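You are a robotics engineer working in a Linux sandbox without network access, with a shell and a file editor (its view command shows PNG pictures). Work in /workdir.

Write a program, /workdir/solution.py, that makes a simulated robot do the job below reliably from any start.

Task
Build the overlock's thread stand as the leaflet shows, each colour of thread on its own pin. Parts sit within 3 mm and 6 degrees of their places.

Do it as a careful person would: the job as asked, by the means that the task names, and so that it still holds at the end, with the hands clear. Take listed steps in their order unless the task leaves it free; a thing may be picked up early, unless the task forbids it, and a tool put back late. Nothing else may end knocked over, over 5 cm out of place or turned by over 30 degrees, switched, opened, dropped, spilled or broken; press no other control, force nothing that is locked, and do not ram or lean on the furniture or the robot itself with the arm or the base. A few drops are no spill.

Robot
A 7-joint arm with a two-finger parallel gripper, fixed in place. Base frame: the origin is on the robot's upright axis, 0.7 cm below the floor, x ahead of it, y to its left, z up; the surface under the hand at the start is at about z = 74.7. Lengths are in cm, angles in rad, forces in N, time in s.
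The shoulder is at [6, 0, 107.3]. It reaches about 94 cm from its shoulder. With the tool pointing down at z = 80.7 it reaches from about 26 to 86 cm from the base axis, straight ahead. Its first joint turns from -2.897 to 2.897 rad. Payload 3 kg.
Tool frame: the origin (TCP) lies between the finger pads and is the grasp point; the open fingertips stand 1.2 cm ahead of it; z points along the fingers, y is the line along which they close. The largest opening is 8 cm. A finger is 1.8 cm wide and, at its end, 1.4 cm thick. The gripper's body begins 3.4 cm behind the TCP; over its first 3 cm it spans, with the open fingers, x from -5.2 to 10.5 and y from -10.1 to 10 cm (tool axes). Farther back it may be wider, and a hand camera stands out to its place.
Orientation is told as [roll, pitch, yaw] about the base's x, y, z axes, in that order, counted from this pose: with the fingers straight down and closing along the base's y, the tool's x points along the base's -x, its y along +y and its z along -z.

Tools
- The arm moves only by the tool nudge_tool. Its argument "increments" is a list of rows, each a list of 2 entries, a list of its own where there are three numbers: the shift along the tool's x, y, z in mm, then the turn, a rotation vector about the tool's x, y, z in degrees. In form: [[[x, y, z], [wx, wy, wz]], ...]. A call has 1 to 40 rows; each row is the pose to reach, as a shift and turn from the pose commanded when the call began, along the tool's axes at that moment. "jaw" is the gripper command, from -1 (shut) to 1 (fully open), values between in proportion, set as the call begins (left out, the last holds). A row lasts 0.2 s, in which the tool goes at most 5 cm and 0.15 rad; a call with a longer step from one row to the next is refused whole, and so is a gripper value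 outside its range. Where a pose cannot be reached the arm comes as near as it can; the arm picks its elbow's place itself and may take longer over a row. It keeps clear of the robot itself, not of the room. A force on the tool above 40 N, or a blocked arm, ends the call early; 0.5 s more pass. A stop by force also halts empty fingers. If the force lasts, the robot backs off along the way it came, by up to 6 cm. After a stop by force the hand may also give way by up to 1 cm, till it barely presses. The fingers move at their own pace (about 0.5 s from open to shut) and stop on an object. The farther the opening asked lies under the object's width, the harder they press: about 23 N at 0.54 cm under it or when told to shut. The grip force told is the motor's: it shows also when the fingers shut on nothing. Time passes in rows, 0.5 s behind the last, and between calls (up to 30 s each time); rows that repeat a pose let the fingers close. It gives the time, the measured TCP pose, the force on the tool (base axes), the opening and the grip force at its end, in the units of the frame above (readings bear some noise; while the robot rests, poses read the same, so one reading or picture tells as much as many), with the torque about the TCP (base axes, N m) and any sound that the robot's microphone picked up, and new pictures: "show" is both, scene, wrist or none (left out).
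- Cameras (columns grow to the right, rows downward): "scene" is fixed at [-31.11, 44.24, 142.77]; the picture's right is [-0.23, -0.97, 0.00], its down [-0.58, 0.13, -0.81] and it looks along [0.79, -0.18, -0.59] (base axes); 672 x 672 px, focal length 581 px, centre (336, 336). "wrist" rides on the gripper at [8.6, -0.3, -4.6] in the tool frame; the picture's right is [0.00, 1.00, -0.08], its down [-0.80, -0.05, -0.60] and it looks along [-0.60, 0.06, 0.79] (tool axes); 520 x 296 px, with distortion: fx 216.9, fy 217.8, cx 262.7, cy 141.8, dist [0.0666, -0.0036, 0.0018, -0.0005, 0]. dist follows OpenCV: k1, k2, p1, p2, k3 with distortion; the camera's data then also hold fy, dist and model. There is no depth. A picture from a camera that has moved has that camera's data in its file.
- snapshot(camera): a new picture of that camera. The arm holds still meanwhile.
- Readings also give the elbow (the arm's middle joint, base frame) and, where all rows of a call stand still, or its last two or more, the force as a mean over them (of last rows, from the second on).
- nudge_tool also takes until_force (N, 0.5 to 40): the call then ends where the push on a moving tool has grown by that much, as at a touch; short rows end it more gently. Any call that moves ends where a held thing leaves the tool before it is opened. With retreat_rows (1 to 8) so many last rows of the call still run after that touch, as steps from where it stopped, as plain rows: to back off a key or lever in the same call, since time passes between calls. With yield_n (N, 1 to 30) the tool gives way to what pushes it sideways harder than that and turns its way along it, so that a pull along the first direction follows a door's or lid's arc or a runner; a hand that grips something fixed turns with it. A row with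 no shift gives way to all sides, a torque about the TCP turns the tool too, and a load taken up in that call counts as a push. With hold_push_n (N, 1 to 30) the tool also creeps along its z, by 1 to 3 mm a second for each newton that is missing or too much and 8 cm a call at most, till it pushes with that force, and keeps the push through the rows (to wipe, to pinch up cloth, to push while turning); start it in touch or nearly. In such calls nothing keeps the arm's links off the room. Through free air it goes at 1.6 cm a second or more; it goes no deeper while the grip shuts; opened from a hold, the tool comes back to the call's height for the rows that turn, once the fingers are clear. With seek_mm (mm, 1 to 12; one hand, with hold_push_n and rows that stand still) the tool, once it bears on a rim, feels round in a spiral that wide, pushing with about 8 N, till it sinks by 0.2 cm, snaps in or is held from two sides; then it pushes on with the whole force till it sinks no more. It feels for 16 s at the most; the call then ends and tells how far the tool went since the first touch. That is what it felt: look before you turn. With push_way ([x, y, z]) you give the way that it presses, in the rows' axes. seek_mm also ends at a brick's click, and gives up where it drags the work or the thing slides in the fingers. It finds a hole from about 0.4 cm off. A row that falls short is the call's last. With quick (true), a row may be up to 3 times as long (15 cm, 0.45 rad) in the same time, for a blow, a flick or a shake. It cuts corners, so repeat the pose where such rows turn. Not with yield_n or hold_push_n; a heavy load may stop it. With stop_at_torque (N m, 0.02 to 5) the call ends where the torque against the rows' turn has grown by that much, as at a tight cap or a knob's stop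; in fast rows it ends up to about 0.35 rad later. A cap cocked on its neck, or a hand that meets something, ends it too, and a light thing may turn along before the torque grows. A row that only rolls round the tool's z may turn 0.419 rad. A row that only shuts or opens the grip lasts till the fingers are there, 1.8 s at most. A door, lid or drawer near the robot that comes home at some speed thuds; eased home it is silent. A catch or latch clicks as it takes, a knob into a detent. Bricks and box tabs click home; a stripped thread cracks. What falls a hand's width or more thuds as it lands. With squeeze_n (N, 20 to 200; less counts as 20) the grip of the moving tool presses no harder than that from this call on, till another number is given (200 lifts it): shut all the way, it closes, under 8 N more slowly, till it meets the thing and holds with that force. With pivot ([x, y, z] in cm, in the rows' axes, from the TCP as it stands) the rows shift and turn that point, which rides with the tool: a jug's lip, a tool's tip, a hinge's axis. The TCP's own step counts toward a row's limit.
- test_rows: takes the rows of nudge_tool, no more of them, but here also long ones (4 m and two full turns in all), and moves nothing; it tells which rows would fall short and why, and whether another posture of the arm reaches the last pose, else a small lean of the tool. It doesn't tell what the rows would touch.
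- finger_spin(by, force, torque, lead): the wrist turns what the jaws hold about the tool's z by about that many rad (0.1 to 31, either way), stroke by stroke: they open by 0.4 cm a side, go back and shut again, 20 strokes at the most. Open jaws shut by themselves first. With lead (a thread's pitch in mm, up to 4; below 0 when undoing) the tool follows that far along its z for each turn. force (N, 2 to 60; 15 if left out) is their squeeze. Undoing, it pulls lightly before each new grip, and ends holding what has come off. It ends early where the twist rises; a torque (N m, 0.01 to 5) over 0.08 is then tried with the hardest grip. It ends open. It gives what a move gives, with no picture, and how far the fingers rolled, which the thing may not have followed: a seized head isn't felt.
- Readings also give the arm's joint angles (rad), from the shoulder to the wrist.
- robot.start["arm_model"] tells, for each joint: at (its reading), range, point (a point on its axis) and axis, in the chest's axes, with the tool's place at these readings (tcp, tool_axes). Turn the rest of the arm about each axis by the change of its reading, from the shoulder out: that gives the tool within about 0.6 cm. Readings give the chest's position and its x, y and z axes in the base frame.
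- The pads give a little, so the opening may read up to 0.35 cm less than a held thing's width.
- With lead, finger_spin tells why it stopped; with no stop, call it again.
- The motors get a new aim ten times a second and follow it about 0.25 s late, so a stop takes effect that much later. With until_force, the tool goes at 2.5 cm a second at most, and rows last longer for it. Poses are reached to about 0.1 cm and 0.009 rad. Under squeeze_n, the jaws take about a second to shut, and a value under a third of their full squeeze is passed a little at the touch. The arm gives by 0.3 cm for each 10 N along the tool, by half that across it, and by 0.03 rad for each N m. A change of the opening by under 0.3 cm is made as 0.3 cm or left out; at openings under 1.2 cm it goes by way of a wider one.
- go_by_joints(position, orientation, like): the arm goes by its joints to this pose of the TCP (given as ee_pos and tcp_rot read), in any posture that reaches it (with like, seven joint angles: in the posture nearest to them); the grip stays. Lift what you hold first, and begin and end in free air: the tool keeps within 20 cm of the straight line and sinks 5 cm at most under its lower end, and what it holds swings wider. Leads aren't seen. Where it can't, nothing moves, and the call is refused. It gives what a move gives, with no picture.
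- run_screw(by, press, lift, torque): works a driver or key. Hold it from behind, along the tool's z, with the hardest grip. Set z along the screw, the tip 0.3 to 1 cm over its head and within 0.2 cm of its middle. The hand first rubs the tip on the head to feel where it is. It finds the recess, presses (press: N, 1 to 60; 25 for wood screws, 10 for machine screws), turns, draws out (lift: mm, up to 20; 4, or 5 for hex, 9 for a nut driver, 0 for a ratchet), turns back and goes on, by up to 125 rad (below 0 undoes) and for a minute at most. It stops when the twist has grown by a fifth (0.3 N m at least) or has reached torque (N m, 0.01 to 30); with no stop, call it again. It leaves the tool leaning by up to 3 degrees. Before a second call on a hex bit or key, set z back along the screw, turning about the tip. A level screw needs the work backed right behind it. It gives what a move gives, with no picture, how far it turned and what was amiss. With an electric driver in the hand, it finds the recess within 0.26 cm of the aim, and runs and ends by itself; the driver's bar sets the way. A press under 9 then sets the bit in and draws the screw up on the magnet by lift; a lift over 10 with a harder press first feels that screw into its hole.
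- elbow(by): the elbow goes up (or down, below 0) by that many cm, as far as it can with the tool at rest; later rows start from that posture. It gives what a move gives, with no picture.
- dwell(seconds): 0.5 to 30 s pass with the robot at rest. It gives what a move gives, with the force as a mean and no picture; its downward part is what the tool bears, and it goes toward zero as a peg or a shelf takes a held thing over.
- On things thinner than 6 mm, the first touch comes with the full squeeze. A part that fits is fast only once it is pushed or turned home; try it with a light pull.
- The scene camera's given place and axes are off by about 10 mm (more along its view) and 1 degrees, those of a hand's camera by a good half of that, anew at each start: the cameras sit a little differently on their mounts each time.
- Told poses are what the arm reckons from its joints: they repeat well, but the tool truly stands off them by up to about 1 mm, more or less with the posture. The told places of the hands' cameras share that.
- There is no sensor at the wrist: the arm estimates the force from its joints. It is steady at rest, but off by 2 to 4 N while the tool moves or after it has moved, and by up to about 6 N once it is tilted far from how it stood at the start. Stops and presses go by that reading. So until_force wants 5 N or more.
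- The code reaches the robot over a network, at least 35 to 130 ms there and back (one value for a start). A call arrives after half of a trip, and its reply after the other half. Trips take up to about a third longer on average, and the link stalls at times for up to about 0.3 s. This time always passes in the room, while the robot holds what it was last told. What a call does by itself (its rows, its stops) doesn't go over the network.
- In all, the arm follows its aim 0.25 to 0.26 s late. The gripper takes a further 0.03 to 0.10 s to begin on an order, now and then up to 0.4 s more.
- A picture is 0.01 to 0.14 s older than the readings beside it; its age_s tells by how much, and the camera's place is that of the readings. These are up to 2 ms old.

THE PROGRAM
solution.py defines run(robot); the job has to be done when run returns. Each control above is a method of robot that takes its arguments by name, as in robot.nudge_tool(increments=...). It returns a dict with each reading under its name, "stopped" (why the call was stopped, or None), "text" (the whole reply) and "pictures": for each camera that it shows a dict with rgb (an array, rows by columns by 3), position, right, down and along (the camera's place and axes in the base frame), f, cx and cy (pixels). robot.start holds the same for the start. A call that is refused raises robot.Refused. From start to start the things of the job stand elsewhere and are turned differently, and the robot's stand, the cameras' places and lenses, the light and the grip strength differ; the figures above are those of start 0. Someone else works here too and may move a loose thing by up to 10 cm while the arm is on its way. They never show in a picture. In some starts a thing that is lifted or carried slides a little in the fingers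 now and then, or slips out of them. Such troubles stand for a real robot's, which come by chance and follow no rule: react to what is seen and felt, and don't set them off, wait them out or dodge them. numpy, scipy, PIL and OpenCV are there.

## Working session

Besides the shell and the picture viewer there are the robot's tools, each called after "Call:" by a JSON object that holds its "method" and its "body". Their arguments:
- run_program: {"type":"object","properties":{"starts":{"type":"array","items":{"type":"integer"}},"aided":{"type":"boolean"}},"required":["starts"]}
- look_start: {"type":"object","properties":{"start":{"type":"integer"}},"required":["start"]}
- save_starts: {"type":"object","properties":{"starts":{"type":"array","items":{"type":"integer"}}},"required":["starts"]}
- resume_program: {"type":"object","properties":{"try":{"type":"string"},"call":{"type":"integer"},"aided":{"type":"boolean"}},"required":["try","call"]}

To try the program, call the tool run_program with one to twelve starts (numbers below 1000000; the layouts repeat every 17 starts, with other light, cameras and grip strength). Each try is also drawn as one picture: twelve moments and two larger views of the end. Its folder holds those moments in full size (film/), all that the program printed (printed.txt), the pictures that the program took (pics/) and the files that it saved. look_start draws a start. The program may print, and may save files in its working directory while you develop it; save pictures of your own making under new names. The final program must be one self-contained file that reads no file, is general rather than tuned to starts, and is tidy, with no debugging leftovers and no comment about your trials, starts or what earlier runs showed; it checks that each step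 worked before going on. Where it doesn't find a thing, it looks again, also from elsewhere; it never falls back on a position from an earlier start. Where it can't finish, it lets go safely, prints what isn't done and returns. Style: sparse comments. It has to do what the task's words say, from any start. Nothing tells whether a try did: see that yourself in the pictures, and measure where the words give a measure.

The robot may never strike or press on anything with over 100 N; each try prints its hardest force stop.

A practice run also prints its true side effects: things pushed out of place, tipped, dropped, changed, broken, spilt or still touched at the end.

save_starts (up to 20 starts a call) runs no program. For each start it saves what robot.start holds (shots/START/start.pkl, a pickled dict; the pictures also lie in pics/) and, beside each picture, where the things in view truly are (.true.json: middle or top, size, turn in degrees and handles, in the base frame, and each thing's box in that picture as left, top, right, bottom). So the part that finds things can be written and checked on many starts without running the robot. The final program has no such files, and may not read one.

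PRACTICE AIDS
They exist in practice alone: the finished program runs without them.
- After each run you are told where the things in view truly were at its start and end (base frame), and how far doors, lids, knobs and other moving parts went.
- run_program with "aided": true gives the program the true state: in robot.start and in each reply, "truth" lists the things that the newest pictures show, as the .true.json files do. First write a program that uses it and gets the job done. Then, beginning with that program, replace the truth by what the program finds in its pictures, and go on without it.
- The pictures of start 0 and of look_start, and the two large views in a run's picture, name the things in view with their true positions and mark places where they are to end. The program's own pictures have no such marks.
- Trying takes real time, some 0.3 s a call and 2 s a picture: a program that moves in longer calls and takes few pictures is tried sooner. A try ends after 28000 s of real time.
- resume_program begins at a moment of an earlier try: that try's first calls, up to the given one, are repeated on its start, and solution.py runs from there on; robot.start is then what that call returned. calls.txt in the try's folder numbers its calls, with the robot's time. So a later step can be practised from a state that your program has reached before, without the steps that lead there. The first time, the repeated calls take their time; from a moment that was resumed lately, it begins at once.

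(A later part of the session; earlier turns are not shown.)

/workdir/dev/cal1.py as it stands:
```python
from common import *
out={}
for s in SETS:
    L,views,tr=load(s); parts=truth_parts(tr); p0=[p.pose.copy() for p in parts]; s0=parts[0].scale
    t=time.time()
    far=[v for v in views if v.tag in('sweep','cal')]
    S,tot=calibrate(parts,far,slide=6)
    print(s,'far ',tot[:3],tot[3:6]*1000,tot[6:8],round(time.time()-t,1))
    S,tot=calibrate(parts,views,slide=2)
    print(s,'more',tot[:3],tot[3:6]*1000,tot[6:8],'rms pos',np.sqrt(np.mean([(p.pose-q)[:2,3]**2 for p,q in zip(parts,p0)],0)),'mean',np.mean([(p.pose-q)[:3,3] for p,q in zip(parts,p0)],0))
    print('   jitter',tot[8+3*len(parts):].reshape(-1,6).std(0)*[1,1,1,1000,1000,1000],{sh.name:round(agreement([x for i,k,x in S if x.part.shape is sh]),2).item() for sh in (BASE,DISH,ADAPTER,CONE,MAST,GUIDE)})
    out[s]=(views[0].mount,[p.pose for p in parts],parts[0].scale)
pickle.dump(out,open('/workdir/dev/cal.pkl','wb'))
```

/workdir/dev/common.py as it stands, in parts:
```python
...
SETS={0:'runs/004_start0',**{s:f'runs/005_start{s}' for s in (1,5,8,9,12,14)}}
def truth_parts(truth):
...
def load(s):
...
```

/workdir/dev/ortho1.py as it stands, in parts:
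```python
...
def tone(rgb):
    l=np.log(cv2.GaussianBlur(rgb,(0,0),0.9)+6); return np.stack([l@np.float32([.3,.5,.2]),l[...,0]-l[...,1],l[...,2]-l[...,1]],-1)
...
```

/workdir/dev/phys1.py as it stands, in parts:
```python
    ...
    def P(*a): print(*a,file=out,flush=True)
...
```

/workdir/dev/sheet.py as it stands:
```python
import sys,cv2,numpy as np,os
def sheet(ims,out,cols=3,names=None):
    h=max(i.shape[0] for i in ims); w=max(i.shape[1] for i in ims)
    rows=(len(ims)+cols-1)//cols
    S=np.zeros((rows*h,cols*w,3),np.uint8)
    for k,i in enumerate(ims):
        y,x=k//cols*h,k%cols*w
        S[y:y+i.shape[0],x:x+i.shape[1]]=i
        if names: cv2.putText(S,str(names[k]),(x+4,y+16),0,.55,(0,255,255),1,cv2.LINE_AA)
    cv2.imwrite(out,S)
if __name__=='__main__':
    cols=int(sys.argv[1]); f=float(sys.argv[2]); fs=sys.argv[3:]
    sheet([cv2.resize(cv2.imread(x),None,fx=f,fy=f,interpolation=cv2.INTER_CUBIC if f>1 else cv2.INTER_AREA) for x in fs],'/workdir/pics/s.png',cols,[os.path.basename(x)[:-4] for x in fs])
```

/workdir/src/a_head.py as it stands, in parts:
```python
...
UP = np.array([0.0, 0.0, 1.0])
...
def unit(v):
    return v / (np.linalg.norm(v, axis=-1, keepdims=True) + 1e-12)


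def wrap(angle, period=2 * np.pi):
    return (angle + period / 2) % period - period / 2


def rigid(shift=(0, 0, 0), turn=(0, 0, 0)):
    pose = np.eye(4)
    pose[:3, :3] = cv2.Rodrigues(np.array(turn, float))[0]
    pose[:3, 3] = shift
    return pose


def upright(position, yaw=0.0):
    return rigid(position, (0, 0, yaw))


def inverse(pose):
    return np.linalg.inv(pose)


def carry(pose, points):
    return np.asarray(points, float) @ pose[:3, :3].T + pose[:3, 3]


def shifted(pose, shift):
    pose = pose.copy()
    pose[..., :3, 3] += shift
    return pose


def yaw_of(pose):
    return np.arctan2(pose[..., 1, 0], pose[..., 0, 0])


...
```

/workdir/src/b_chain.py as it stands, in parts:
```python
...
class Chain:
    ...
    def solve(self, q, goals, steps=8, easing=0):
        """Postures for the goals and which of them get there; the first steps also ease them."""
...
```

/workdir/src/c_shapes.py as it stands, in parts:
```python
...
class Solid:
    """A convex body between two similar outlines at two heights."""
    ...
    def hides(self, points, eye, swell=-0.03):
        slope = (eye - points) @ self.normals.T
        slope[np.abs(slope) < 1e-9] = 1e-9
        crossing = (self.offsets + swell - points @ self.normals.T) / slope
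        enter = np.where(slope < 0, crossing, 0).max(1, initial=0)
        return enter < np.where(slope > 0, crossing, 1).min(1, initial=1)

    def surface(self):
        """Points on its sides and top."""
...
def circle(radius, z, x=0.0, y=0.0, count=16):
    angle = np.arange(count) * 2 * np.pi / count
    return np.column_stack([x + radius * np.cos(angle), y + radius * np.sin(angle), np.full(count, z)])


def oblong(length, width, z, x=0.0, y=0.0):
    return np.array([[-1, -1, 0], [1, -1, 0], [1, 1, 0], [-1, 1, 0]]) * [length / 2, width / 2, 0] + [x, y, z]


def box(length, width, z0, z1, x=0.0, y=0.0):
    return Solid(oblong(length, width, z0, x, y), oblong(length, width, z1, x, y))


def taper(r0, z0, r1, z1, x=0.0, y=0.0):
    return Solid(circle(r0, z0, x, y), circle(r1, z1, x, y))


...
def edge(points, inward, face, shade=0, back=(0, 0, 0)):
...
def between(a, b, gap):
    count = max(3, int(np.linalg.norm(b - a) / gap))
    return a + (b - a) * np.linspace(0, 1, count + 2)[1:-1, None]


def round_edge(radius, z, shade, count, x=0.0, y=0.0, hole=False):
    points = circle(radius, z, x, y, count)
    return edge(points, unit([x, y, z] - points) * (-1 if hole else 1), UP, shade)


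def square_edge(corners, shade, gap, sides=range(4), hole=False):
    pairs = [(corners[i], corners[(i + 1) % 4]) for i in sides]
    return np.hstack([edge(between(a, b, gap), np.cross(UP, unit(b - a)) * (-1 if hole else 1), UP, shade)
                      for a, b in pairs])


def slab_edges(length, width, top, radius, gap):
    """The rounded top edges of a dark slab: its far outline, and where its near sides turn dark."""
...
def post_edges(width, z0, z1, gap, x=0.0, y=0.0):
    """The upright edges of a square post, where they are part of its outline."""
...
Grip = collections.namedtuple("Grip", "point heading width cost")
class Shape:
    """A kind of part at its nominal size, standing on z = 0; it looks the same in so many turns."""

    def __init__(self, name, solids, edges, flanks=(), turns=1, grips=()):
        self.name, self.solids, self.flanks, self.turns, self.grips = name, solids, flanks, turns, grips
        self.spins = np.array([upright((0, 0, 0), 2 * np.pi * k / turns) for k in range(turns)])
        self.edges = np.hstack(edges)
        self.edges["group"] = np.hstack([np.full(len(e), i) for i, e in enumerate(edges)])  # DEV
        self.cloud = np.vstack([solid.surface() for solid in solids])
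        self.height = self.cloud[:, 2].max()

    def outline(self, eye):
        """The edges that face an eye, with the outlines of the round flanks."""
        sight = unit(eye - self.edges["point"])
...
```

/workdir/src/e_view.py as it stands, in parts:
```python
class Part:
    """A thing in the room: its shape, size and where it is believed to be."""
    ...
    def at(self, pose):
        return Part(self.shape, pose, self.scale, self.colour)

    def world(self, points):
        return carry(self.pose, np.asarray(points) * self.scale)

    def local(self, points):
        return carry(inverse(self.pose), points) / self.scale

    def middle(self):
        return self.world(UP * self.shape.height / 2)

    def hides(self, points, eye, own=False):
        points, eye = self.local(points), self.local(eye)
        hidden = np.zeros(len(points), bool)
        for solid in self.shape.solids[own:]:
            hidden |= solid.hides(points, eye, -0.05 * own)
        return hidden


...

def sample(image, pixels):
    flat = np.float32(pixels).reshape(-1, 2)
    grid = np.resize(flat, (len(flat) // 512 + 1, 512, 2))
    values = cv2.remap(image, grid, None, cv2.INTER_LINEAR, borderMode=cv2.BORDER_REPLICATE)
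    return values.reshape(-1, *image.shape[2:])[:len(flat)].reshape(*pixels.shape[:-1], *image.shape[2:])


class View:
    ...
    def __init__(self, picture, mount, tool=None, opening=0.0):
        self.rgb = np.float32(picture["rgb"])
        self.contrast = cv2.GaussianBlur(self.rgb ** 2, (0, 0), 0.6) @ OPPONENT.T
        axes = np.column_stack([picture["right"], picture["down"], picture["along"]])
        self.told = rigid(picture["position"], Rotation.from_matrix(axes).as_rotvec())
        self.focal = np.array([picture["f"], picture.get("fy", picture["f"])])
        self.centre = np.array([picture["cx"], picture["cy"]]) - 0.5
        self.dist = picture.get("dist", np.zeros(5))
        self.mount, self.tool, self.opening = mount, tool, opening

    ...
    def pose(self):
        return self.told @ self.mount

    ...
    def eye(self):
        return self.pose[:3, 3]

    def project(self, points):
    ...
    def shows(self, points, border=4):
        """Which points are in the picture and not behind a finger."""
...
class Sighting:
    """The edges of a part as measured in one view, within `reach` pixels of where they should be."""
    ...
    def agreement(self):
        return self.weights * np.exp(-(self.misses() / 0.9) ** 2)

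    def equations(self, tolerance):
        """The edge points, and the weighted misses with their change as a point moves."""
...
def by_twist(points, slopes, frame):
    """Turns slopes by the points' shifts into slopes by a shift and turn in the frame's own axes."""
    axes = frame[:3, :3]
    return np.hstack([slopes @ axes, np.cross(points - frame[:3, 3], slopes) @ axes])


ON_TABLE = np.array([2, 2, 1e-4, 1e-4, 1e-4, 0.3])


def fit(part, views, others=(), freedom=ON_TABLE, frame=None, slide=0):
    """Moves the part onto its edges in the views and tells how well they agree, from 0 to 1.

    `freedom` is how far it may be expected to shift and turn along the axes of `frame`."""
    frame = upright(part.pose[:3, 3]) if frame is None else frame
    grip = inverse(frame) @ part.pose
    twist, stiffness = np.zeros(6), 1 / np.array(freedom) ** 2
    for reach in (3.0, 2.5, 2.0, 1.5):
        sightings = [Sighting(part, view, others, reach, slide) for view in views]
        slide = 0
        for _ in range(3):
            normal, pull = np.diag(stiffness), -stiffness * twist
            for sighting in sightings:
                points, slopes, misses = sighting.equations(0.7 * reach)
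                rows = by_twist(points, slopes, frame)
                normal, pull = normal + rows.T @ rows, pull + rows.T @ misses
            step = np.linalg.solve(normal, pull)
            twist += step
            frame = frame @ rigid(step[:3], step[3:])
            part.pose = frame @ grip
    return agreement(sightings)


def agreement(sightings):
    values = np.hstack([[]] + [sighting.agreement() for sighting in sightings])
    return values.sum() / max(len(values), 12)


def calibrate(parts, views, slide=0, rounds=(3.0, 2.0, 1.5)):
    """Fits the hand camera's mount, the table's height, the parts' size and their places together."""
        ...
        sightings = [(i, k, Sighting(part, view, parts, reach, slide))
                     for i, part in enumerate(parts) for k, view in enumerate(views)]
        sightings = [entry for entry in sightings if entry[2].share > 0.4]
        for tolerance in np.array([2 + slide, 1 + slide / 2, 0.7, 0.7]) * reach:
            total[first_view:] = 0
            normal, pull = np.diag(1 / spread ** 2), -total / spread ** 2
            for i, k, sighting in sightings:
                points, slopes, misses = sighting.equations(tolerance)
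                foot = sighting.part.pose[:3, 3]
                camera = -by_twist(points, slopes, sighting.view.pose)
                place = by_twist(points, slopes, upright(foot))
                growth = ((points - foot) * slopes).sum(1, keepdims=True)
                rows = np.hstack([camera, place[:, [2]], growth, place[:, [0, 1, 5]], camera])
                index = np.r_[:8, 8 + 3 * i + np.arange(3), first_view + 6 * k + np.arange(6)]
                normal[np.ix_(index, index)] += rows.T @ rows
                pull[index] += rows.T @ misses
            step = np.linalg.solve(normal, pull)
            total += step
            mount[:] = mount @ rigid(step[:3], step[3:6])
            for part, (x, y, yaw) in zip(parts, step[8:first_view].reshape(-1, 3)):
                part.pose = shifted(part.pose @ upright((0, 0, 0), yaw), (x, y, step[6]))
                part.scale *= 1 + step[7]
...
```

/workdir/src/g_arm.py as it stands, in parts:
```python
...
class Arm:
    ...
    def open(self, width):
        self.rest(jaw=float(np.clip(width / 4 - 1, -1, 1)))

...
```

View /workdir/pics/s.png

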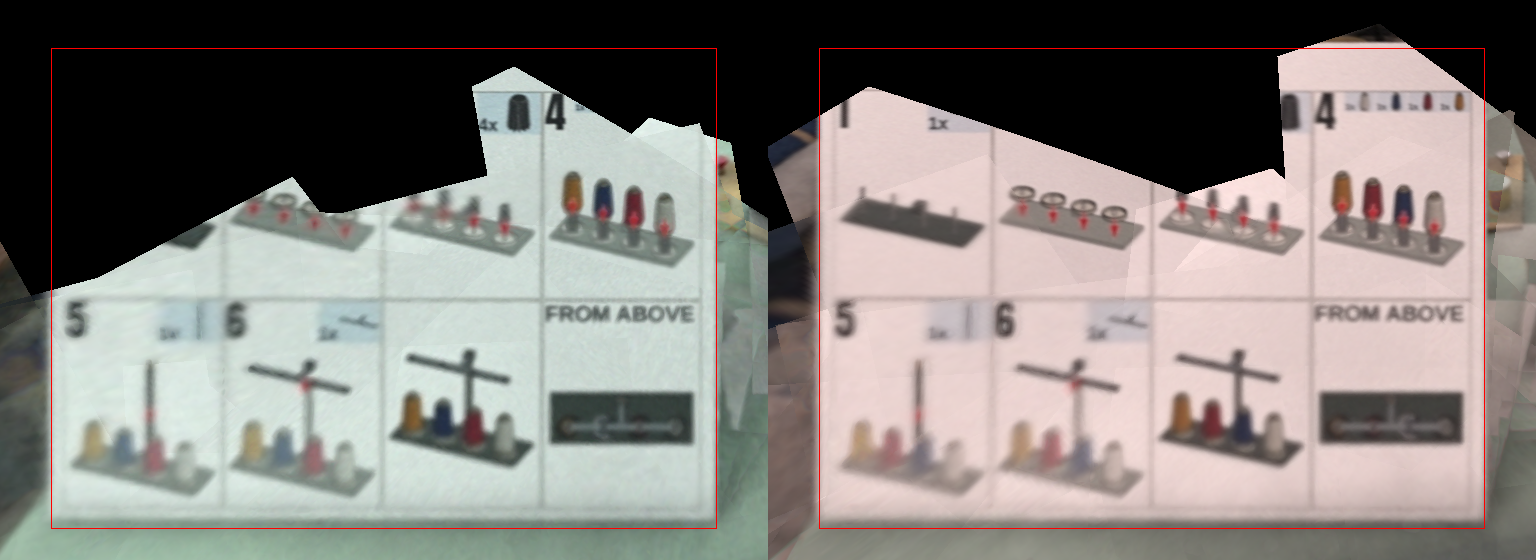

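```bash
cd /workdir; python - <<'E'
s=open('src/c_shapes.py').read()
s=s.replace('''def square_edge(''','''def brink(points, outward, below, above, shade=0):
    """A level edge, where it is part of the outline; its two faces look up by these many degrees."""
    a, b = (outward * np.cos(angle) + UP * np.sin(angle) for angle in np.radians([below, above]))
    return np.hstack([edge(points, unit(np.cross(face, np.cross(face, back))), face, shade, back)
                      for face, back in ((a, b), (b, a))])


def round_brink(radius, z, below, above, shade, count):
    return brink(circle(radius, z, count=count), circle(1, 0, count=count), below, above, shade)


def square_edge(''',1)
s=s.replace('''    def __init__(self, name, solids, edges, flanks=(), turns=1, grips=()):
        self.name, self.solids, self.flanks, self.turns, self.grips = name, solids, flanks, turns, grips
''','''    def __init__(self, name, tones, solids, edges, flanks=(), turns=1, grips=(), topples=()):
        self.name, self.tones, self.solids, self.flanks = name, tones, solids, flanks
        self.turns, self.grips = turns, grips
''')
s=s.replace('''        self.height = self.cloud[:, 2].max()
''','''        self.height = self.cloud[:, 2].max()
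        rests = [rigid(turn=(0, np.radians(angle), 0)) for angle in (0, *topples)]
        self.rests = [shifted(rest, -UP * carry(rest, self.cloud)[:, 2].min()) for rest in rests]
''')
open('src/c_shapes.py','w').write(s)

s=open('src/e_view.py').read()
a=s.index('def fit(part'); b=s.index('def agreement(sightings)')
s=s[:a]+'''def fit(part, views, others=(), freedom=ON_TABLE, frame=None, slide=0):
    """Moves the part onto its edges in the views and tells how well they agree, from 0 to 1.

    `freedom` is how far it may be expected to shift and turn along the axes of `frame`, and to grow."""
    frame = upright(part.pose[:3, 3]) if frame is None else frame
    grip = inverse(frame) @ part.pose
    total, stiffness = np.zeros(7), 1 / np.maximum(freedom, 1e-5) ** 2
    for reach in (3.0, 2.5, 2.0, 1.5):
        sightings = [Sighting(part, view, others, reach, slide) for view in views]
        for tolerance in (reach + slide, 0.7 * reach + slide / 3, 0.7 * reach):
            normal, pull = np.diag(stiffness), -stiffness * total
            for sighting in sightings:
                points, slopes, misses = sighting.equations(tolerance)
                rows = np.column_stack([by_twist(points, slopes, frame), by_growth(points, slopes, part)])
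                normal, pull = normal + rows.T @ rows, pull + rows.T @ misses
            step = np.linalg.solve(normal, pull)
            total += step
            frame = frame @ rigid(step[:3], step[3:6])
            part.pose, part.scale = frame @ grip, part.scale * (1 + step[6])
        slide = slide // 3
    return agreement(sightings)


'''+s[b:]
s=s.replace('''ON_TABLE = np.array([2, 2, 1e-4, 1e-4, 1e-4, 0.3])''','''def by_growth(points, slopes, part):
    return ((points - part.pose[:3, 3]) * slopes).sum(1)


ON_TABLE = (2, 2, 0, 0, 0, 0.3, 0)''')
s=s.replace('''                foot = sighting.part.pose[:3, 3]
                camera = -by_twist(points, slopes, sighting.view.pose)
                place = by_twist(points, slopes, upright(foot))
                growth = ((points - foot) * slopes).sum(1, keepdims=True)
                rows = np.hstack([camera, place[:, [2]], growth, place[:, [0, 1, 5]], camera])
''','''                camera = -by_twist(points, slopes, views[k].pose)
                place = by_twist(points, slopes, upright(parts[i].pose[:3, 3]))
                growth = by_growth(points, slopes, parts[i])
                rows = np.column_stack([camera, place[:, 2], growth, place[:, [0, 1, 5]], camera])
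''')
s=s.replace('''        hidden = np.zeros(len(points), bool)
        for solid in self.shape.solids[own:]:
            hidden |= solid.hides(points, eye, -0.05 * own)
''','''        hidden, sight = np.zeros(len(points), bool), unit(points - eye)
        for solid in self.shape.solids[own:]:
            toward = solid.middle - eye
            if toward @ toward - (sight @ toward).max() ** 2 < solid.radius ** 2:
                hidden |= solid.hides(points, eye, -0.05 * own)
''')
s=s.replace('''        axes = np.column_stack([picture["right"]''','''        self.tones = np.log(cv2.GaussianBlur(self.rgb, (0, 0), 0.9) + 6) @ TONE.T
        axes = np.column_stack([picture["right"]''')
s=s.replace('''

def sample(image''','''TONE = np.array([[0.3, 0.5, 0.2], [1, -1, 0], [0, -1, 1]], np.float32)


def sample(image''',1)
open('src/e_view.py','w').write(s)
E
cat > src/d_dims.py <<'E'


PLATE_TOP, PIN_TOP, SOCKET_TOP = 1.3, 8.4, 4.2
PINS = [(x, -1.9) for x in (-11.4, -3.8, 3.8, 11.4)]
SOCKET = (0.0, 3.9)
STEM = SOCKET[1] - PINS[0][1]
DISH_FLOOR, MAST_SHOULDER, MAST_TOP, BLOCK_FLOOR = 0.4, 19.2, 21.2, 0.8

# A tone is the lightness, redness and blueness of a thing against the table, on a log scale.
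THREADS = {"yellow": (-0.55, 0.42, -0.85), "red": (-1.05, 1.25, 0.25),
           "blue": (-1.1, -0.2, 0.55), "white": (0.0, 0.09, 0.04)}

BASE = Shape(
    "base", {None: (-0.33, 0.015, 0.06)},
    [box(31.6, 11.4, 0, PLATE_TOP), box(2.6, 2.6, PLATE_TOP, SOCKET_TOP, *SOCKET)]
    + [taper(0.3, PLATE_TOP, 0.3, PIN_TOP, *pin) for pin in PINS],
    [slab_edges(31.6, 11.4, PLATE_TOP, 0.3, 0.7),
     square_edge(oblong(2.6, 2.6, SOCKET_TOP, *SOCKET), 0, 0.4),
     square_edge(oblong(1.56, 1.56, SOCKET_TOP, *SOCKET), 1, 0.25, hole=True)],
    [(0.3, PLATE_TOP + 0.4, 0.3, PIN_TOP - 0.5, *pin, 0, 10) for pin in PINS])
DISH = Shape(
    "dish", {None: (0.5, 0.09, 0.06)},
    [taper(2.9, 0, 2.9, 1.0)],
    [round_edge(2.88, 1.0, 1, 36), round_edge(2.67, 1.0, 1, 36, hole=True),
     round_edge(0.42, DISH_FLOOR, 1, 12, hole=True), round_brink(2.88, 0, -90, 0, 0, 24)],
    turns=24, grips=[Grip((0, 0, 1.0), 0, 5.75, 0)])
ADAPTER = Shape(
    "adapter", {None: (-1.4, 0.06, 0.07)},
    [taper(1.4, 0, 1.12, 4.0)],
    [round_edge(0.43, 4.0, 1, 20, hole=True),
     round_brink(1.3, 0, -90, 4, -1, 14), round_brink(1.05, 4.0, 4, 90, -1, 14)],
    [(1.41, 0, 1.13, 4.0, 0, 0, -1, 12)],
    turns=24, grips=[Grip((0, 0, 3.9), 0, 2.4, 0), Grip((0, 0, 2.8), 0, 2.6, 1)], topples=[94])
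CONE = Shape(
    "cone", THREADS,
    [taper(1.75, 0, 1.2, 9.5), taper(1.9, 0.7, 2.4, 1.5), taper(2.4, 1.5, 1.9, 8.2)],
    [round_edge(1.2, 9.5, 1, 24), round_edge(0.95, 9.5, 1, 24, hole=True),
     round_brink(2.4, 1.5, -32, 4, 0, 24), round_brink(1.75, 0, -90, 4, 0, 20)],
    [(2.4, 1.5, 1.9, 8.2, 0, 0, 0, 16)],
    turns=24, grips=[Grip((0, 0, 7.3), 0, 4.0, 0), Grip((0, 0, 5.0), 0, 4.3, 1)], topples=[94])
MAST = Shape(
    "mast", {None: (-0.55, 0.06, -0.04)},
    [box(1.4, 1.4, 0, MAST_SHOULDER), box(0.9, 0.9, MAST_SHOULDER, MAST_TOP)],
    [post_edges(1.4, 0, MAST_SHOULDER, 0.6), post_edges(0.9, MAST_SHOULDER, MAST_TOP, 0.3),
     square_edge(oblong(1.4, 1.4, MAST_SHOULDER), 0, 0.3),
     square_edge(oblong(0.9, 0.9, MAST_TOP), 0, 0.2)],
    turns=4, grips=[Grip((0, 0, 18.7), 0, 1.4, 0), Grip((0, 0, 14.0), 0, 1.4, 1)], topples=[90])
GUIDE = Shape(
    "guide arm", {None: (0.12, 0.05, 0.12)},
    [box(25.6, 1.6, 0, 1.0, 0, -STEM), box(1.2, STEM, 0, 1.0, 0, -STEM / 2), box(2.2, 2.2, 0, 2.0)],
    [square_edge(oblong(25.6, 1.6, 1.0, 0, -STEM), 0, 0.9, (0, 2)),
     square_edge(oblong(25.6, 1.6, 1.0, 0, -STEM), 0, 0.4, (1, 3)),
     square_edge(oblong(1.2, 3.8, 1.0, 0, -3.0), 0, 0.5, (1, 3)),
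     square_edge(oblong(2.15, 2.15, 2.0), 0, 0.4),
     square_edge(oblong(1.04, 1.04, 2.0), 1, 0.25, hole=True)]
    + [round_edge(0.25, 1.1, 1, 8, x, -STEM, hole=True) for x, _ in PINS],
    grips=[Grip((0, y, 1.0), side * np.pi / 2, width, cost)
           for y, width, cost in ((0, 2.2, 0), (-3.3, 1.2, 2)) for side in (-1, 1)]
    + [Grip((x, -STEM, 1.0), heading, 1.6, 4) for x in (-2, 2) for heading in (0, np.pi)])
BLOCK = Shape(
    "mast's block", {None: (-0.3, 0.23, -0.18)},
    [box(7, 7, 0, 2.8)], [square_edge(oblong(7, 7, 2.8), 0, 0.6)], turns=4)

# The leaflet's page: x runs along its lines and y up its slope.
PAGE = rigid((0, -9.8, 0), (np.radians(60), 0, 0))
PAGE_CORNERS = carry(PAGE, oblong(41.6, 29.85, 0, 0, 15.45))
PAGE_CONES = np.array([[(x + 1.93 * i, y - 0.43 * i, 0) for i in range(4)] for x, y in ((11.8, 21.2), (1.8, 7.25))])
LEAFLET = Shape(
    "leaflet", {None: (0.35, 0.09, 0.06)},
    [Solid(oblong(41.6, 19.4, 0, 0, -0.15), oblong(41.6, 0.4, 26.3, 0, 5.5))],
    [edge(between(a, b, 1.5), np.cross(PAGE[:3, 2], unit(b - a)), PAGE[:3, 2] * side)
     for i, (a, b) in enumerate(zip(PAGE_CORNERS, np.roll(PAGE_CORNERS, -1, 0))) for side in (1, -1) if i or side > 0]
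    + [edge(between(a, b, 1.5), np.cross(UP, unit(b - a)), UP, 0, PAGE[:3, 2])
       for a, b in itertools.pairwise(oblong(41.6, 12, 0.3, 0, 3.55)[[1, 2, 3, 0]])])
E
cat > src/f_find.py <<'E'


# ---------------------------------------------------------------- finding

def table_hue(views, centre):
    """The commonest hue round a point of the table."""
    points = centre + np.mgrid[-25:25, -25:25, 0:1].reshape(3, -1).T
    hues = np.vstack([sample(view.tones, view.project(points))[view.shows(points), 1:] for view in views])
    hue = np.median(hues, 0)
    for _ in range(10):
        weights = np.exp(-((hues - hue) ** 2).sum(1) / 0.04 ** 2) + 1e-9
        hue = weights @ hues / weights.sum()
    return hue


def relative_tones(view, hue):
    bare = np.linalg.norm(view.tones[..., 1:] - hue, axis=-1) < 0.03
    light = np.median(view.tones[..., 0][bare] if bare.mean() > 0.02 else view.tones[..., 0])
    return view.tones - np.float32([light, *hue])


def nearness(tones, tone):
    hue_spread = 0.05 + 0.35 * np.hypot(*tone[1:]) + 0.1 * max(-tone[0] - 0.5, 0)
    return np.exp(-(((tones - tone) / [0.4 + 0.1 * abs(tone[0]), hue_spread, hue_spread]) ** 2).sum(-1))


def likeness(tones, tone):
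    """From 0 to 1: how much the tones are this tone, and not the table's."""
    near = nearness(tones, tone)
    return np.nan_to_num(near / (near + nearness(tones, (0, 0, 0)) + 0.1))


class Survey:
    """Views of a square of the table, laid over each other as seen from above."""

    CELL = 0.4

    def __init__(self, views, hue, centre, reach):
        steps = np.arange(-reach, reach, self.CELL)
        self.grid = centre + np.stack(np.meshgrid(steps, steps, 0), -1)[:, :, 0]
        self.views, self.tones, self.layers = views, [relative_tones(view, hue) for view in views], {}
        bare = np.nan_to_num(nearness(self.stack(0), (0, 0, 0)))
        self.bare = np.float32(ndimage.gaussian_filter(bare, (0, 1, 1)).max(0))

    def stack(self, height):
        points, stack = self.grid + UP * height, []
        for view, tones in zip(self.views, self.tones):
            stack.append(np.where(view.shows(points)[..., None], sample(tones, view.project(points)), np.nan))
        return np.array(stack)

    def layer(self, height):
        """The middle one of the views' tones at a height over the table."""
        height = round(height)
        if height not in self.layers:
            stack = np.sort(self.stack(height), 0)
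            count = np.isfinite(stack).sum(0, keepdims=True)
            self.layers[height] = sum(np.take_along_axis(stack, i, 0)[0] for i in ((count - 1) // 2, count // 2)) / 2
        return self.layers[height]

    def stencils(self, outlines):
        """Weights for the mean inside some convex outlines, and for the mean round them."""
        half = int(max(np.abs(points[:, :2]).max() for points in outlines) / self.CELL) + 7
        inside = np.zeros((2 * half + 1,) * 2, np.uint8)
        for points in outlines:
            cv2.fillConvexPoly(inside, cv2.convexHull(np.int32(16 * (points[:, :2] / self.CELL + half))), 1, shift=4)
        away = cv2.distanceTransform(1 - inside, cv2.DIST_L2, 3) * self.CELL
        return [np.float32(mask) / mask.sum() for mask in (inside, (away > 0.5) & (away < 2.2))]

    def search(self, part, yaws, count, solids=None):
        """Copies of a part that rests at the origin, at the likeliest places and turns, with their scores."""
        solids = solids or part.shape.solids
        height = part.world(solids[0].middle)[2]
        like = np.float32(likeness(self.layer(height), part.shape.tones[part.colour]))
        best, best_yaw = np.zeros((2, *like.shape))
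        for yaw in yaws:
            turned = part.at(upright((0, 0, 0), yaw) @ part.pose)
            inside, around = self.stencils([turned.world(solid.corners) for solid in solids])
            score = cv2.filter2D(like, -1, inside - around, borderType=cv2.BORDER_CONSTANT)
            score *= np.clip(cv2.filter2D(self.bare, -1, around, borderType=cv2.BORDER_CONSTANT) / 0.4, 0, 1)
            best_yaw[score > best] = yaw
            best = np.maximum(best, score)
        peaks = np.argwhere((best == ndimage.maximum_filter(best, 9)) & (best > 0.12))
        peaks = sorted(map(tuple, peaks), key=lambda peak: -best[peak])[:count]
        return [(best[peak], part.at(upright(self.grid[peak], best_yaw[peak]) @ part.pose)) for peak in peaks]


def best_views(part, views, count=5):
    """The nearest views that show most of a part."""
    points = part.world(part.shape.cloud[::7])
    worth = [view.shows(points).mean() ** 2 / np.linalg.norm(view.eye - part.middle()) for view in views]
    return [views[i] for i in np.argsort(worth)[::-1][:count] if worth[i] > 0.2 * max(worth)]


def read_leaflet(leaflet, views):
    """The threads from the first pin to the last, or None if the two drawings don't plainly agree."""
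    inks = np.array([tone[1:] for tone in THREADS.values()]) - THREADS["white"][1:]
    orders = np.array(list(itertools.permutations(range(4))))
    shifts = np.mgrid[-0.8:0.81:0.2, -0.8:0.81:0.2, 0:1].reshape(3, -1).T
    votes = np.zeros((len(PAGE_CONES), len(orders)))
    for view, (k, cones) in itertools.product(views, enumerate(PAGE_CONES)):
        spots = leaflet.world(carry(PAGE, cones + shifts[:, None]))
        paper = leaflet.world(carry(PAGE, cones.mean(0) + 6 * shifts))
        if not view.shows(spots).all() or carry(inverse(PAGE), leaflet.local(view.eye))[2] < 5:
            continue
        tones = sample(view.tones, view.project(spots)) - np.median(sample(view.tones, view.project(paper)), 0)
        depth = np.clip(np.linalg.norm(tones[..., 1:], axis=-1, keepdims=True) / 0.3, 0, 1)
        match = depth * np.clip(unit(tones[..., 1:]) @ unit(inks).T, 0, 1) ** 4
        match[..., list(THREADS).index("white")] = 1 - depth[..., 0]
        scores = match[:, np.arange(4), orders].min(2).max(0)
        votes[k, scores.argmax()] += scores.max() * (scores.max() > 0.5)
    winners = set(votes.argmax(1))
    if len(winners) == 1 and (votes.max(1) > 0.7 * votes.sum(1)).all():
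        return [list(THREADS)[i] for i in orders[winners.pop()]]
    return None
E
cat > dev/find1.py <<'E'
from common import *
for s in map(int,sys.argv[1:]):
    L,views,tr=load(s); views=[v for v in views if v.tag in('sweep','cal')]; T=truth_parts(tr); t0=time.time()
    p=L[0][1]['pictures']['scene']; c=np.array(p['position'])+np.array(p['along'])*(74.3-p['position'][2])/p['along'][2]
    hue=table_hue(views,c); S=Survey(views,hue,c,64); print(s,'survey',round(time.time()-t0,1),'true scale',round(T[0].scale,3),T[0].pose[2,3])
    def show(R): return ' '.join(f"{sc:.2f}@{min([np.linalg.norm((q.pose-p.pose)[:2,3]) for q in T if q.shape is p.shape]+[99]):.1f}" for sc,p in R)
    print('  base',[show(S.search(Part(BASE,np.eye(4),k),np.arange(0,np.pi,.07),2)) for k in (.93,1,1.07)],round(time.time()-t0,1))
    for sh,n in((DISH,6),(ADAPTER,6),(CONE,2),(GUIDE,3),(BLOCK,2)):
        print('  ',sh.name,' | '.join(show(S.search(Part(sh,np.eye(4),1,col),np.arange(0,2*np.pi/sh.turns,.07) if sh.turns<24 else [0],n)) for col in sh.tones),' t',round(time.time()-t0,1))
E
python dev/find1.py 0 1 5 8 9 12 14
```

```text
0 survey 0.7 true scale 0.937 74.7
  base ['0.51@0.9 0.23@15.7', '0.54@0.8 0.21@53.7', '0.53@1.3 0.20@15.6'] 2.4
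   dish 0.72@0.6 0.71@1.3 0.70@1.2 0.69@0.4 0.37@29.0 0.35@69.4  t 2.7
   adapter 0.74@0.5 0.72@0.4 0.71@0.3 0.71@0.3 0.44@5.7 0.42@10.8  t 3.1
   cone 0.72@0.3 0.36@30.4 | 0.74@0.7 | 0.78@0.6 0.45@25.3 | 0.60@0.3 0.52@23.0  t 3.5
   guide arm 0.62@0.8 0.53@10.8 0.34@11.1  t 4.4
   mast's block 0.78@1.2 0.28@61.3  t 4.7
1 survey 0.6 true scale 1.082 74.9
  base ['0.32@2.7 0.31@2.4', '0.38@1.0 0.19@16.1', '0.47@0.4 0.18@14.9'] 2.2
   dish 0.81@0.0 0.78@0.8 0.77@0.4 0.74@0.9 0.41@38.8 0.40@24.7  t 2.6
   adapter 0.85@0.2 0.83@0.2 0.76@0.1 0.73@0.2 0.42@22.9 0.27@25.2  t 2.9
   cone 0.62@1.4 0.28@38.6 | 0.81@0.2 | 0.79@0.3 0.20@34.0 | 0.50@0.2 0.47@18.4  t 3.4
   guide arm 0.68@0.1 0.55@11.8 0.30@31.2  t 4.2
   mast's block 0.52@0.2 0.51@2.3  t 4.5
5 survey 0.5 true scale 1.047 73.6
  base ['0.38@1.7 0.36@2.0', '0.47@0.5 0.20@11.9', '0.48@0.5 0.18@11.9'] 2.3
   dish 0.81@0.0 0.79@0.2 0.79@0.2 0.78@0.4 0.47@32.6 0.40@28.6  t 2.7
   adapter 0.78@0.3 0.75@0.4 0.74@0.7 0.69@0.3 0.41@43.0 0.38@46.8  t 3.1
   cone 0.56@0.5 0.50@3.3 | 0.69@0.3 | 0.77@0.5 0.26@18.2 | 0.57@0.2 0.42@21.7  t 3.6
   guide arm 0.69@0.0 0.53@11.7 0.31@56.4  t 4.4
   mast's block 0.63@0.5 0.32@47.3  t 4.6
8 survey 0.5 true scale 1.041 74.1
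  base ['0.39@2.1 0.38@2.0', '0.49@0.4 0.18@16.0', '0.53@0.4 0.18@57.5'] 2.3
   dish 0.82@0.1 0.79@0.8 0.79@0.8 0.74@0.5 0.46@35.3 0.44@25.3  t 2.7
   adapter 0.78@0.4 0.77@0.3 0.76@0.3 0.74@0.8 0.31@19.6 0.28@26.4  t 3.1
   cone 0.69@0.9 0.48@25.6 | 0.73@0.7 | 0.81@0.4 0.26@20.1 | 0.56@0.5 0.49@55.1  t 3.5
   guide arm 0.72@0.4 0.56@11.8 0.30@37.5  t 4.3
   mast's block 0.58@0.6 0.33@51.9  t 4.6
9 survey 0.6 true scale 1.073 74.2
  base ['0.40@2.6 0.37@4.4', '0.46@0.7 0.33@79.1', '0.54@0.2 0.31@78.5'] 2.3
   dish 0.78@0.3 0.72@0.6 0.71@0.8 0.70@0.8 0.57@74.4 0.50@34.2  t 2.9
   adapter 0.84@0.2 0.83@0.6 0.72@0.5 0.65@0.4 0.46@27.4 0.41@15.4  t 3.3
   cone 0.81@0.7 0.48@27.8 | 0.71@0.9 | 0.60@2.6 0.57@0.9 | 0.50@17.5 0.44@19.1  t 3.9
   guide arm 0.65@0.2 0.53@11.5 0.44@4.7  t 4.7
   mast's block 0.56@0.6 0.55@2.3  t 5.0
12 survey 0.5 true scale 0.924 73.5
  base ['0.56@0.2 0.31@11.2', '0.53@0.8 0.33@9.7', '0.49@1.3 0.33@8.8'] 2.5
   dish 0.70@0.3 0.68@0.3 0.68@0.7 0.67@0.3 0.46@37.5 0.44@69.9  t 3.0
   adapter 0.67@0.4 0.63@0.4 0.61@0.5 0.55@0.3 0.47@30.1 0.45@7.1  t 3.3
   cone 0.71@0.5 0.37@20.9 | 0.68@0.8 | 0.69@0.6 0.36@17.7 | 0.63@23.2 0.54@2.3  t 3.9
   guide arm 0.62@0.7 0.51@11.2 0.30@60.1  t 4.8
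   mast's block 0.78@0.6 0.32@47.4  t 5.1
14 survey 0.5 true scale 0.984 74.5
  base ['0.45@0.3 0.23@12.5', '0.50@0.3 0.21@13.4', '0.48@0.8 0.20@13.3'] 2.3
   dish 0.74@0.9 0.74@0.4 0.72@0.7 0.69@0.8 0.44@50.1 0.43@35.4  t 2.7
   adapter 0.79@0.2 0.78@0.5 0.75@0.6 0.72@0.6 0.41@18.8 0.32@52.8  t 3.1
   cone 0.56@1.6 0.40@32.4 | 0.65@1.2 | 0.59@1.4 0.58@1.5 | 0.54@0.8 0.41@46.8  t 3.9
   guide arm 0.72@0.2 0.57@11.8 0.27@60.5  t 4.7
   mast's block 0.67@0.8 0.36@17.1  t 4.9
```

```bash
cd /workdir; cat >> src/f_find.py <<'E'


def overlap(part, others):
    """Whether a part would share its room with another."""
    core = part.world([solid.middle + 0.5 * (corner - solid.middle)
                       for solid in part.shape.solids for corner in solid.corners[::3]])
    return any(other.contains(core).any() or part.contains(other.middle()[None]).any() for other in others)


def colour_match(part, views, hue, others=()):
    """From 0 to 1: how much of the part's body has its colour in the views."""
    solid = max(part.shape.solids, key=lambda solid: np.ptp(solid.corners, axis=0).prod())
    points = part.world(solid.middle + 0.7 * (solid.surface() - solid.middle))
    values = [[]]
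    for view in views:
        seen = points[view.shows(points)]
        for other in others:
            seen = seen[~other.hides(seen, view.eye)] if len(seen) and other is not part else seen
        if len(seen):
            values.append(likeness(sample(relative_tones(view, hue), view.project(seen)), part.shape.tones[part.colour]))
    values = np.hstack(values)
    return values.sum() / max(len(values), 10)
E
python - <<'E'
s=open('/workdir/src/e_view.py').read()
s=s.replace('''    def hides(self, points, eye, own=False):''','''    def contains(self, points):
        points = self.local(points)
        return np.any([(points @ solid.normals.T < solid.offsets).all(1) for solid in self.shape.solids], 0)

    def hides(self, points, eye, own=False):''')
open('/workdir/src/e_view.py','w').write(s)
E
cat > dev/find2.py <<'E'
from common import *
for s in map(int,sys.argv[1:]):
    L,views,tr=load(s); views=[v for v in views if v.tag in('sweep','cal')]; T=truth_parts(tr); t0=time.time()
    p=L[0][1]['pictures']['scene']; c=np.array(p['position'])+np.array(p['along'])*(74.3-p['position'][2])/p['along'][2]
    hue=table_hue(views,c); S=Survey(views,hue,c,64)
    base=max((r for k in (.92,.96,1,1.04,1.08) for r in S.search(Part(BASE,np.eye(4),k),np.arange(0,np.pi,.07),1,BASE.solids[:1])),key=lambda r:r[0])[1]; k0=base.scale
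    marks=[base]+[p for sh in(DISH,ADAPTER) for _,p in S.search(Part(sh,np.eye(4),base.scale),[0],4)]+[S.search(Part(GUIDE,np.eye(4),base.scale),np.arange(0,2*np.pi,.07),1)[0][1]]
    calibrate(marks,views,8); a=(base.scale,base.pose[2,3]); calibrate(marks,views,4)
    print(s,'scale',k0,round(a[0],3),round(base.scale,3),round(T[0].scale,3),'z',round(a[1],2),round(base.pose[2,3],2),T[0].pose[2,3],'t',round(time.time()-t0,1))
    c[2]=base.pose[2,3]; S=Survey(views,hue,c,64)
    def show(R,**k):
        out=[]
        for sc,p in R:
            vs=best_views(p,views); ag=fit(p,vs,**{'slide':6,**k})
            out.append(f"{sc:.2f}/{ag:.2f}/{colour_match(p,vs,hue):.2f}@{min([np.linalg.norm((q.pose-p.pose)[:2,3]) for q in T if q.shape is p.shape]+[99]):.2f}")
        return ' '.join(out)
    print('   base',show([(0,base),(0,base.at(base.pose@upright((0,0,0),np.pi)))]),round(wrap(yaw_of(base.pose)-yaw_of(T[0].pose)),2))
    for sh,n in((DISH,6),(ADAPTER,6),(CONE,2),(GUIDE,2),(BLOCK,2)):
        print('  ',sh.name,' | '.join(show(S.search(Part(sh,np.eye(4),base.scale,col),np.arange(0,2*np.pi/sh.turns,.07) if sh.turns<24 else [0],n+2*(col=='white'))) for col in sh.tones))
    print('   t',round(time.time()-t0,1))
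E
python dev/find2.py 0 5 8 9 12 14
```

```text
0 scale 1 0.939 0.938 0.937 z 74.69 74.69 74.7 t 6.5
   base 0.00/0.30/0.82@0.11 0.00/0.56/0.79@0.09 -3.14
   dish 0.75/0.57/0.89@0.07 0.74/0.58/0.88@0.11 0.73/0.54/0.89@0.07 0.73/0.55/0.89@0.18 0.41/0.14/0.80@66.55 0.39/0.11/0.73@28.68
   adapter 0.77/0.75/0.83@0.08 0.73/0.77/0.72@0.18 0.73/0.73/0.75@0.12 0.71/0.77/0.78@0.05 0.43/0.10/0.64@6.32 0.41/0.13/0.47@10.85
   cone 0.77/0.73/0.74@0.12 0.25/0.31/0.24@27.72 | 0.80/0.73/0.77@0.19 | 0.81/0.82/0.62@0.07 0.39/0.20/0.41@23.83 | 0.62/0.52/0.84@0.09 0.54/0.19/0.58@37.75 0.50/0.20/0.62@23.00 0.48/0.19/0.54@48.39
   guide arm 0.67/0.72/0.88@0.04 0.55/0.46/0.89@10.89
   mast's block 0.79/0.74/0.87@0.14 0.33/0.54/0.42@43.84
   t 11.6
5 scale 1.04 1.053 1.053 1.047 z 73.33 73.33 73.6 t 6.5
   base 0.00/0.29/0.79@0.24 0.00/0.60/0.79@0.19 -3.14
   dish 0.80/0.64/0.90@0.22 0.79/0.69/0.89@0.19 0.79/0.68/0.89@0.20 0.79/0.65/0.90@0.11 0.48/0.15/0.85@29.28 0.46/0.15/0.54@32.58
   adapter 0.77/0.83/0.76@0.14 0.76/0.81/0.84@0.27 0.72/0.88/0.76@0.13 0.67/0.87/0.79@0.14 0.42/0.33/0.57@44.08 0.33/0.31/0.56@24.26
   cone 0.57/0.81/0.86@0.37 0.55/0.81/0.85@0.37 | 0.66/0.69/0.71@0.33 | 0.82/0.85/0.64@0.15 0.15/0.29/0.19@21.25 | 0.59/0.76/0.78@0.15 0.51/0.16/0.62@36.82 0.48/0.23/0.65@7.51 0.46/0.23/0.58@23.16
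   guide arm 0.69/0.84/0.88@0.24 0.53/0.53/0.88@12.17
   mast's block 0.70/0.78/0.84@0.29 0.30/0.19/0.47@47.29
   t 11.9
8 scale 1.08 1.043 1.044 1.041 z 73.97 73.97 74.1 t 6.1
   base 0.00/0.27/0.80@0.15 0.00/0.51/0.80@0.08 3.14
   dish 0.81/0.60/0.90@0.02 0.79/0.54/0.87@0.11 0.78/0.53/0.90@0.07 0.74/0.50/0.90@0.04 0.52/0.11/0.82@25.28 0.47/0.10/0.86@35.53
   adapter 0.76/0.77/0.76@0.03 0.72/0.78/0.82@0.02 0.72/0.77/0.79@0.09 0.67/0.78/0.77@0.03 0.30/0.23/0.47@61.56 0.28/0.31/0.63@26.67
   cone 0.67/0.76/0.82@0.05 0.43/0.18/0.32@26.38 | 0.73/0.73/0.69@0.06 | 0.83/0.76/0.69@0.01 0.34/0.16/0.28@18.74 | 0.55/0.54/0.76@0.05 0.49/0.20/0.66@33.74 0.48/0.14/0.61@55.30 0.40/0.16/0.54@64.50
   guide arm 0.71/0.75/0.89@0.02 0.56/0.46/0.89@12.12
   mast's block 0.59/0.85/0.82@0.07 0.33/0.43/0.71@50.98
   t 11.1
9 scale 1.08 1.075 1.075 1.073 z 74.14 74.15 74.2 t 5.7
   base 0.00/0.31/0.79@0.13 0.00/0.63/0.79@0.10 -3.13
   dish 0.74/0.73/0.89@0.05 0.71/0.65/0.90@0.01 0.70/0.67/0.90@0.01 0.68/0.69/0.90@0.03 0.54/0.15/0.77@34.63 0.53/0.18/0.71@80.74
   adapter 0.76/0.81/0.82@0.04 0.75/0.87/0.77@0.01 0.71/0.75/0.84@0.07 0.68/0.61/0.53@0.03 0.42/0.30/0.60@42.41 0.41/0.30/0.52@27.94
   cone 0.77/0.89/0.62@0.05 0.47/0.23/0.26@28.78 | 0.74/0.82/0.75@0.03 | 0.63/0.79/0.85@0.07 0.37/0.22/0.33@24.40 | 0.53/0.48/0.88@20.36 0.46/0.12/0.59@17.41 0.41/0.64/0.82@0.04 0.38/0.18/0.61@13.12
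   guide arm 0.65/0.79/0.89@0.04 0.51/0.49/0.89@12.47
   mast's block 0.71/0.82/0.86@0.06 0.28/0.17/0.35@59.30
   t 10.6
12 scale 0.92 0.932 0.933 0.924 z 73.49 73.48 73.5 t 6.5
   base 0.00/0.60/0.79@0.15 0.00/0.30/0.79@0.19 -0.01
   dish 0.73/0.51/0.89@0.05 0.71/0.51/0.89@0.12 0.70/0.54/0.89@0.04 0.68/0.54/0.89@0.05 0.44/0.10/0.80@69.98 0.41/0.11/0.83@36.81
   adapter 0.76/0.80/0.81@0.04 0.76/0.76/0.82@0.12 0.76/0.78/0.78@0.12 0.67/0.79/0.70@0.09 0.48/0.33/0.53@7.25 0.44/0.16/0.40@28.42
   cone 0.77/0.70/0.72@0.13 0.28/0.25/0.28@20.43 | 0.73/0.67/0.78@0.15 | 0.79/0.75/0.68@0.12 0.36/0.19/0.24@32.23 | 0.61/0.30/0.83@26.79 0.53/0.51/0.88@0.09 0.49/0.24/0.71@34.60 0.47/0.20/0.62@45.35
   guide arm 0.65/0.73/0.89@0.09 0.52/0.44/0.89@10.73
   mast's block 0.73/0.77/0.87@0.09 0.38/0.87/0.68@48.86
   t 11.8
14 scale 1 0.992 0.993 0.984 z 74.47 74.46 74.5 t 6.8
   base 0.00/0.50/0.78@0.16 0.00/0.19/0.79@0.28 -0.01
   dish 0.75/0.49/0.90@0.14 0.74/0.55/0.90@0.14 0.71/0.51/0.90@0.08 0.69/0.52/0.90@0.12 0.43/0.11/0.51@49.51 0.37/0.12/0.79@34.74
   adapter 0.82/0.77/0.83@0.05 0.81/0.74/0.84@0.11 0.77/0.80/0.77@0.05 0.70/0.77/0.78@0.12 0.43/0.30/0.39@19.21 0.30/0.20/0.50@52.13
   cone 0.58/0.58/0.75@0.17 0.40/0.16/0.28@32.77 | 0.62/0.75/0.65@0.03 | 0.63/0.69/0.81@0.13 0.27/0.19/0.23@26.59 | 0.51/0.67/0.81@0.10 0.40/0.18/0.58@47.06 0.39/0.24/0.58@20.30 0.38/0.13/0.60@32.11
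   guide arm 0.70/0.75/0.89@0.11 0.57/0.47/0.89@11.44
   mast's block 0.66/0.76/0.86@0.12 0.36/0.21/0.20@15.67
   t 12.4
```

```bash
cd /workdir; cat > dev/dims.py <<'E'
# joint fit of per-group dimension corrections (outward, up), scale fixed to truth
from common import *
cal=pickle.load(open('/workdir/dev/cal.pkl','rb'))
keys={}; blocks=[]
def key(k): return keys.setdefault(k,len(keys))
NG=90; H=np.zeros((NG,NG)); g=np.zeros(NG)
for s in SETS:
    L,views,tr=load(s); parts=truth_parts(tr); views[0].mount[:]=cal[s][0]
    for p,q in zip(parts,cal[s][1]): p.pose=q
    fv=7+3*len(parts); n=fv+6*len(views)
    spread=np.hstack([[.6]*3,[.02]*3,2]+[[2,2,.3]]*len(parts)+[[.03]*3+[.0008]*3]*len(views))
    A=np.zeros((n+NG,n+NG)); b=np.zeros(n+NG); A[:n,:n]=np.diag(1/spread**2)
    for i,p in enumerate(parts):
        for k,v in enumerate(views):
            S=Sighting(p,v,parts,2.0)
            if S.share<.3 or len(S.edges)<6: continue
            pts,sl,ms=S.equations(1.5); cam=-by_twist(pts,sl,v.pose); pl=by_twist(pts,sl,upright(p.pose[:3,3]))
            G=np.zeros((len(pts),NG)); loc=sl@p.pose[:3,:3]*p.scale
            for j,e in enumerate(S.edges):
                name=(p.shape.name,int(e['group'])); P=e['point']
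                if p.shape.turns==24: out=unit(P*[1,1,0])
                elif p.shape is MAST and e['group']<2: out=np.sign(P*[1,1,0])
                else: out=-e['inward']
                if p.shape is BASE and e['group']==0: name+=('far' if e['radius'] else 'near',); G[j,key(name+('outx' if abs(out[0])>.5 else 'outy',))]=loc[j]@out
                else: G[j,key(name+('out',))]=loc[j]@out
                if abs(e['tangent'][2])<.5: G[j,key(name+('up',))]=loc[j,2]
                elif p.shape.turns==24: G[j,key(name+('slope',))]=loc[j]@out*(P[2]/p.shape.height*2-1)
                if p.shape is BASE and e['group']:
                    G[j,key(('base','pin' if e['group']==99 else 'socket','y'))]=loc[j,1]
                    if e['group']==99: G[j,key(('base','pin','x'))]=loc[j,0]*P[0]/11.4
                if p.shape is GUIDE and e['group'] in(0,5,6,7,8): G[j,key(('guide','bar','y'))]=loc[j,1]
            R=np.column_stack([cam,pl[:,2],pl[:,[0,1,5]],cam,G]); ix=np.r_[:7,7+3*i+np.arange(3),fv+6*k+np.arange(6),n+np.arange(NG)]
            A[np.ix_(ix,ix)]+=R.T@R; b[ix]+=R.T@ms
    K=np.linalg.solve(A[:n,:n],np.column_stack([A[:n,n:],b[:n]]))
    H+=A[n:,n:]-A[n:,:n]@K[:,:-1]; g+=b[n:]-A[n:,:n]@K[:,-1]
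C=np.linalg.inv(H+np.eye(NG)/.2**2); x=C@g; last=None
for k in sorted(keys,key=str):
    if k[:-1]!=last: print('\n',*k[:-1],end=': '); last=k[:-1]
    print(k[-1],f'{x[keys[k]]:+.3f}({C[keys[k],keys[k]]**.5:.3f})',end=' ')
E
python dev/cal1.py | grep more | cut -c1-150; python dev/dims.py
```

```text
0 more [ 0.007 -0.028 -0.017] [-1.121 -0.037 -0.004] [ 0.011 -0.003] rms pos [0.058 0.061] mean [-0.032  0.049  0.015]
1 more [ 0.01  -0.01   0.007] [-0.194 -0.309  0.069] [ 0.035 -0.001] rms pos [0.05  0.079] mean [ 0.033  0.072 -0.096]
5 more [ 0.001 -0.03  -0.032] [-0.621 -0.127 -0.251] [ 0.062 -0.002] rms pos [0.083 0.048] mean [ 0.071  0.002 -0.162]
8 more [ 0.023  0.012 -0.056] [-0.221 -0.599 -0.157] [ 0.074 -0.002] rms pos [0.042 0.035] mean [-0.027  0.015 -0.085]
9 more [ 0.014  0.026 -0.058] [ 0.34  -0.028 -0.082] [ 0.053 -0.001] rms pos [0.03  0.036] mean [ 0.002 -0.005 -0.053]
12 more [ 0.027 -0.003  0.029] [ 0.005 -0.242 -0.091] [-0.039 -0.001] rms pos [0.081 0.049] mean [ 0.072  0.028 -0.038]
14 more [-0.004 -0.012 -0.019] [-0.392 -0.089  0.151] [ 0.002 -0.001] rms pos [0.046 0.085] mean [-0.031  0.075 -0.006]

 mast's block 0: out -0.028(0.003) up -0.013(0.039) 
 adapter 0: out -0.000(0.001) up +0.042(0.039) 
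 adapter 1: out +0.048(0.005) up +0.029(0.039) 
 adapter 2: out +0.006(0.004) up -0.111(0.039) 
 adapter 99: out +0.026(0.003) slope +0.009(0.002) 
 base pin: x +0.053(0.004) y +0.047(0.004) 
 base socket: y +0.022(0.004) 
 base 0 far: outx +0.049(0.006) outy +0.057(0.005) up +0.034(0.039) 
 base 0 near: outx -0.119(0.010) outy -0.105(0.006) up +0.025(0.039) 
 base 1: out -0.016(0.003) up -0.012(0.039) 
 base 2: out +0.006(0.002) up +0.003(0.039) 
 base 99: out +0.000(0.001) 
 cone 0: out +0.061(0.002) up +0.020(0.039) 
 cone 1: out -0.026(0.001) up +0.021(0.039) 
 cone 2: out -0.063(0.006) up -0.134(0.042) 
 cone 3: out -0.001(0.009) up -0.043(0.041) 
 cone 99: out +0.012(0.003) slope -0.010(0.003) 
 dish 0: out +0.029(0.001) up +0.042(0.039) 
 dish 1: out -0.051(0.001) up +0.001(0.039) 
 dish 2: out -0.004(0.002) up +0.022(0.039) 
 dish 3: out -0.095(0.005) up -0.084(0.039) 
 guide arm 0: out -0.016(0.001) up +0.016(0.039) 
 guide arm 1: out -0.020(0.005) up +0.009(0.039) 
 guide arm 2: out -0.036(0.003) up -0.012(0.039) 
 guide arm 3: out -0.012(0.002) up -0.007(0.039) 
 guide arm 4: out +0.010(0.003) up -0.003(0.039) 
 guide arm 5: out +0.016(0.007) up +0.112(0.040) 
 guide arm 6: out +0.021(0.004) up +0.045(0.039) 
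 guide arm 7: out +0.018(0.004) up +0.016(0.039) 
 guide arm 8: out +0.008(0.007) up +0.038(0.040) 
 guide bar: y -0.003(0.003) 
 mast 0: out -0.021(0.002) 
 mast 1: out -0.013(0.004) 
 mast 2: out -0.020(0.006) up -0.026(0.040) 
 mast 3: out -0.015(0.005) up -0.029(0.039) 
```

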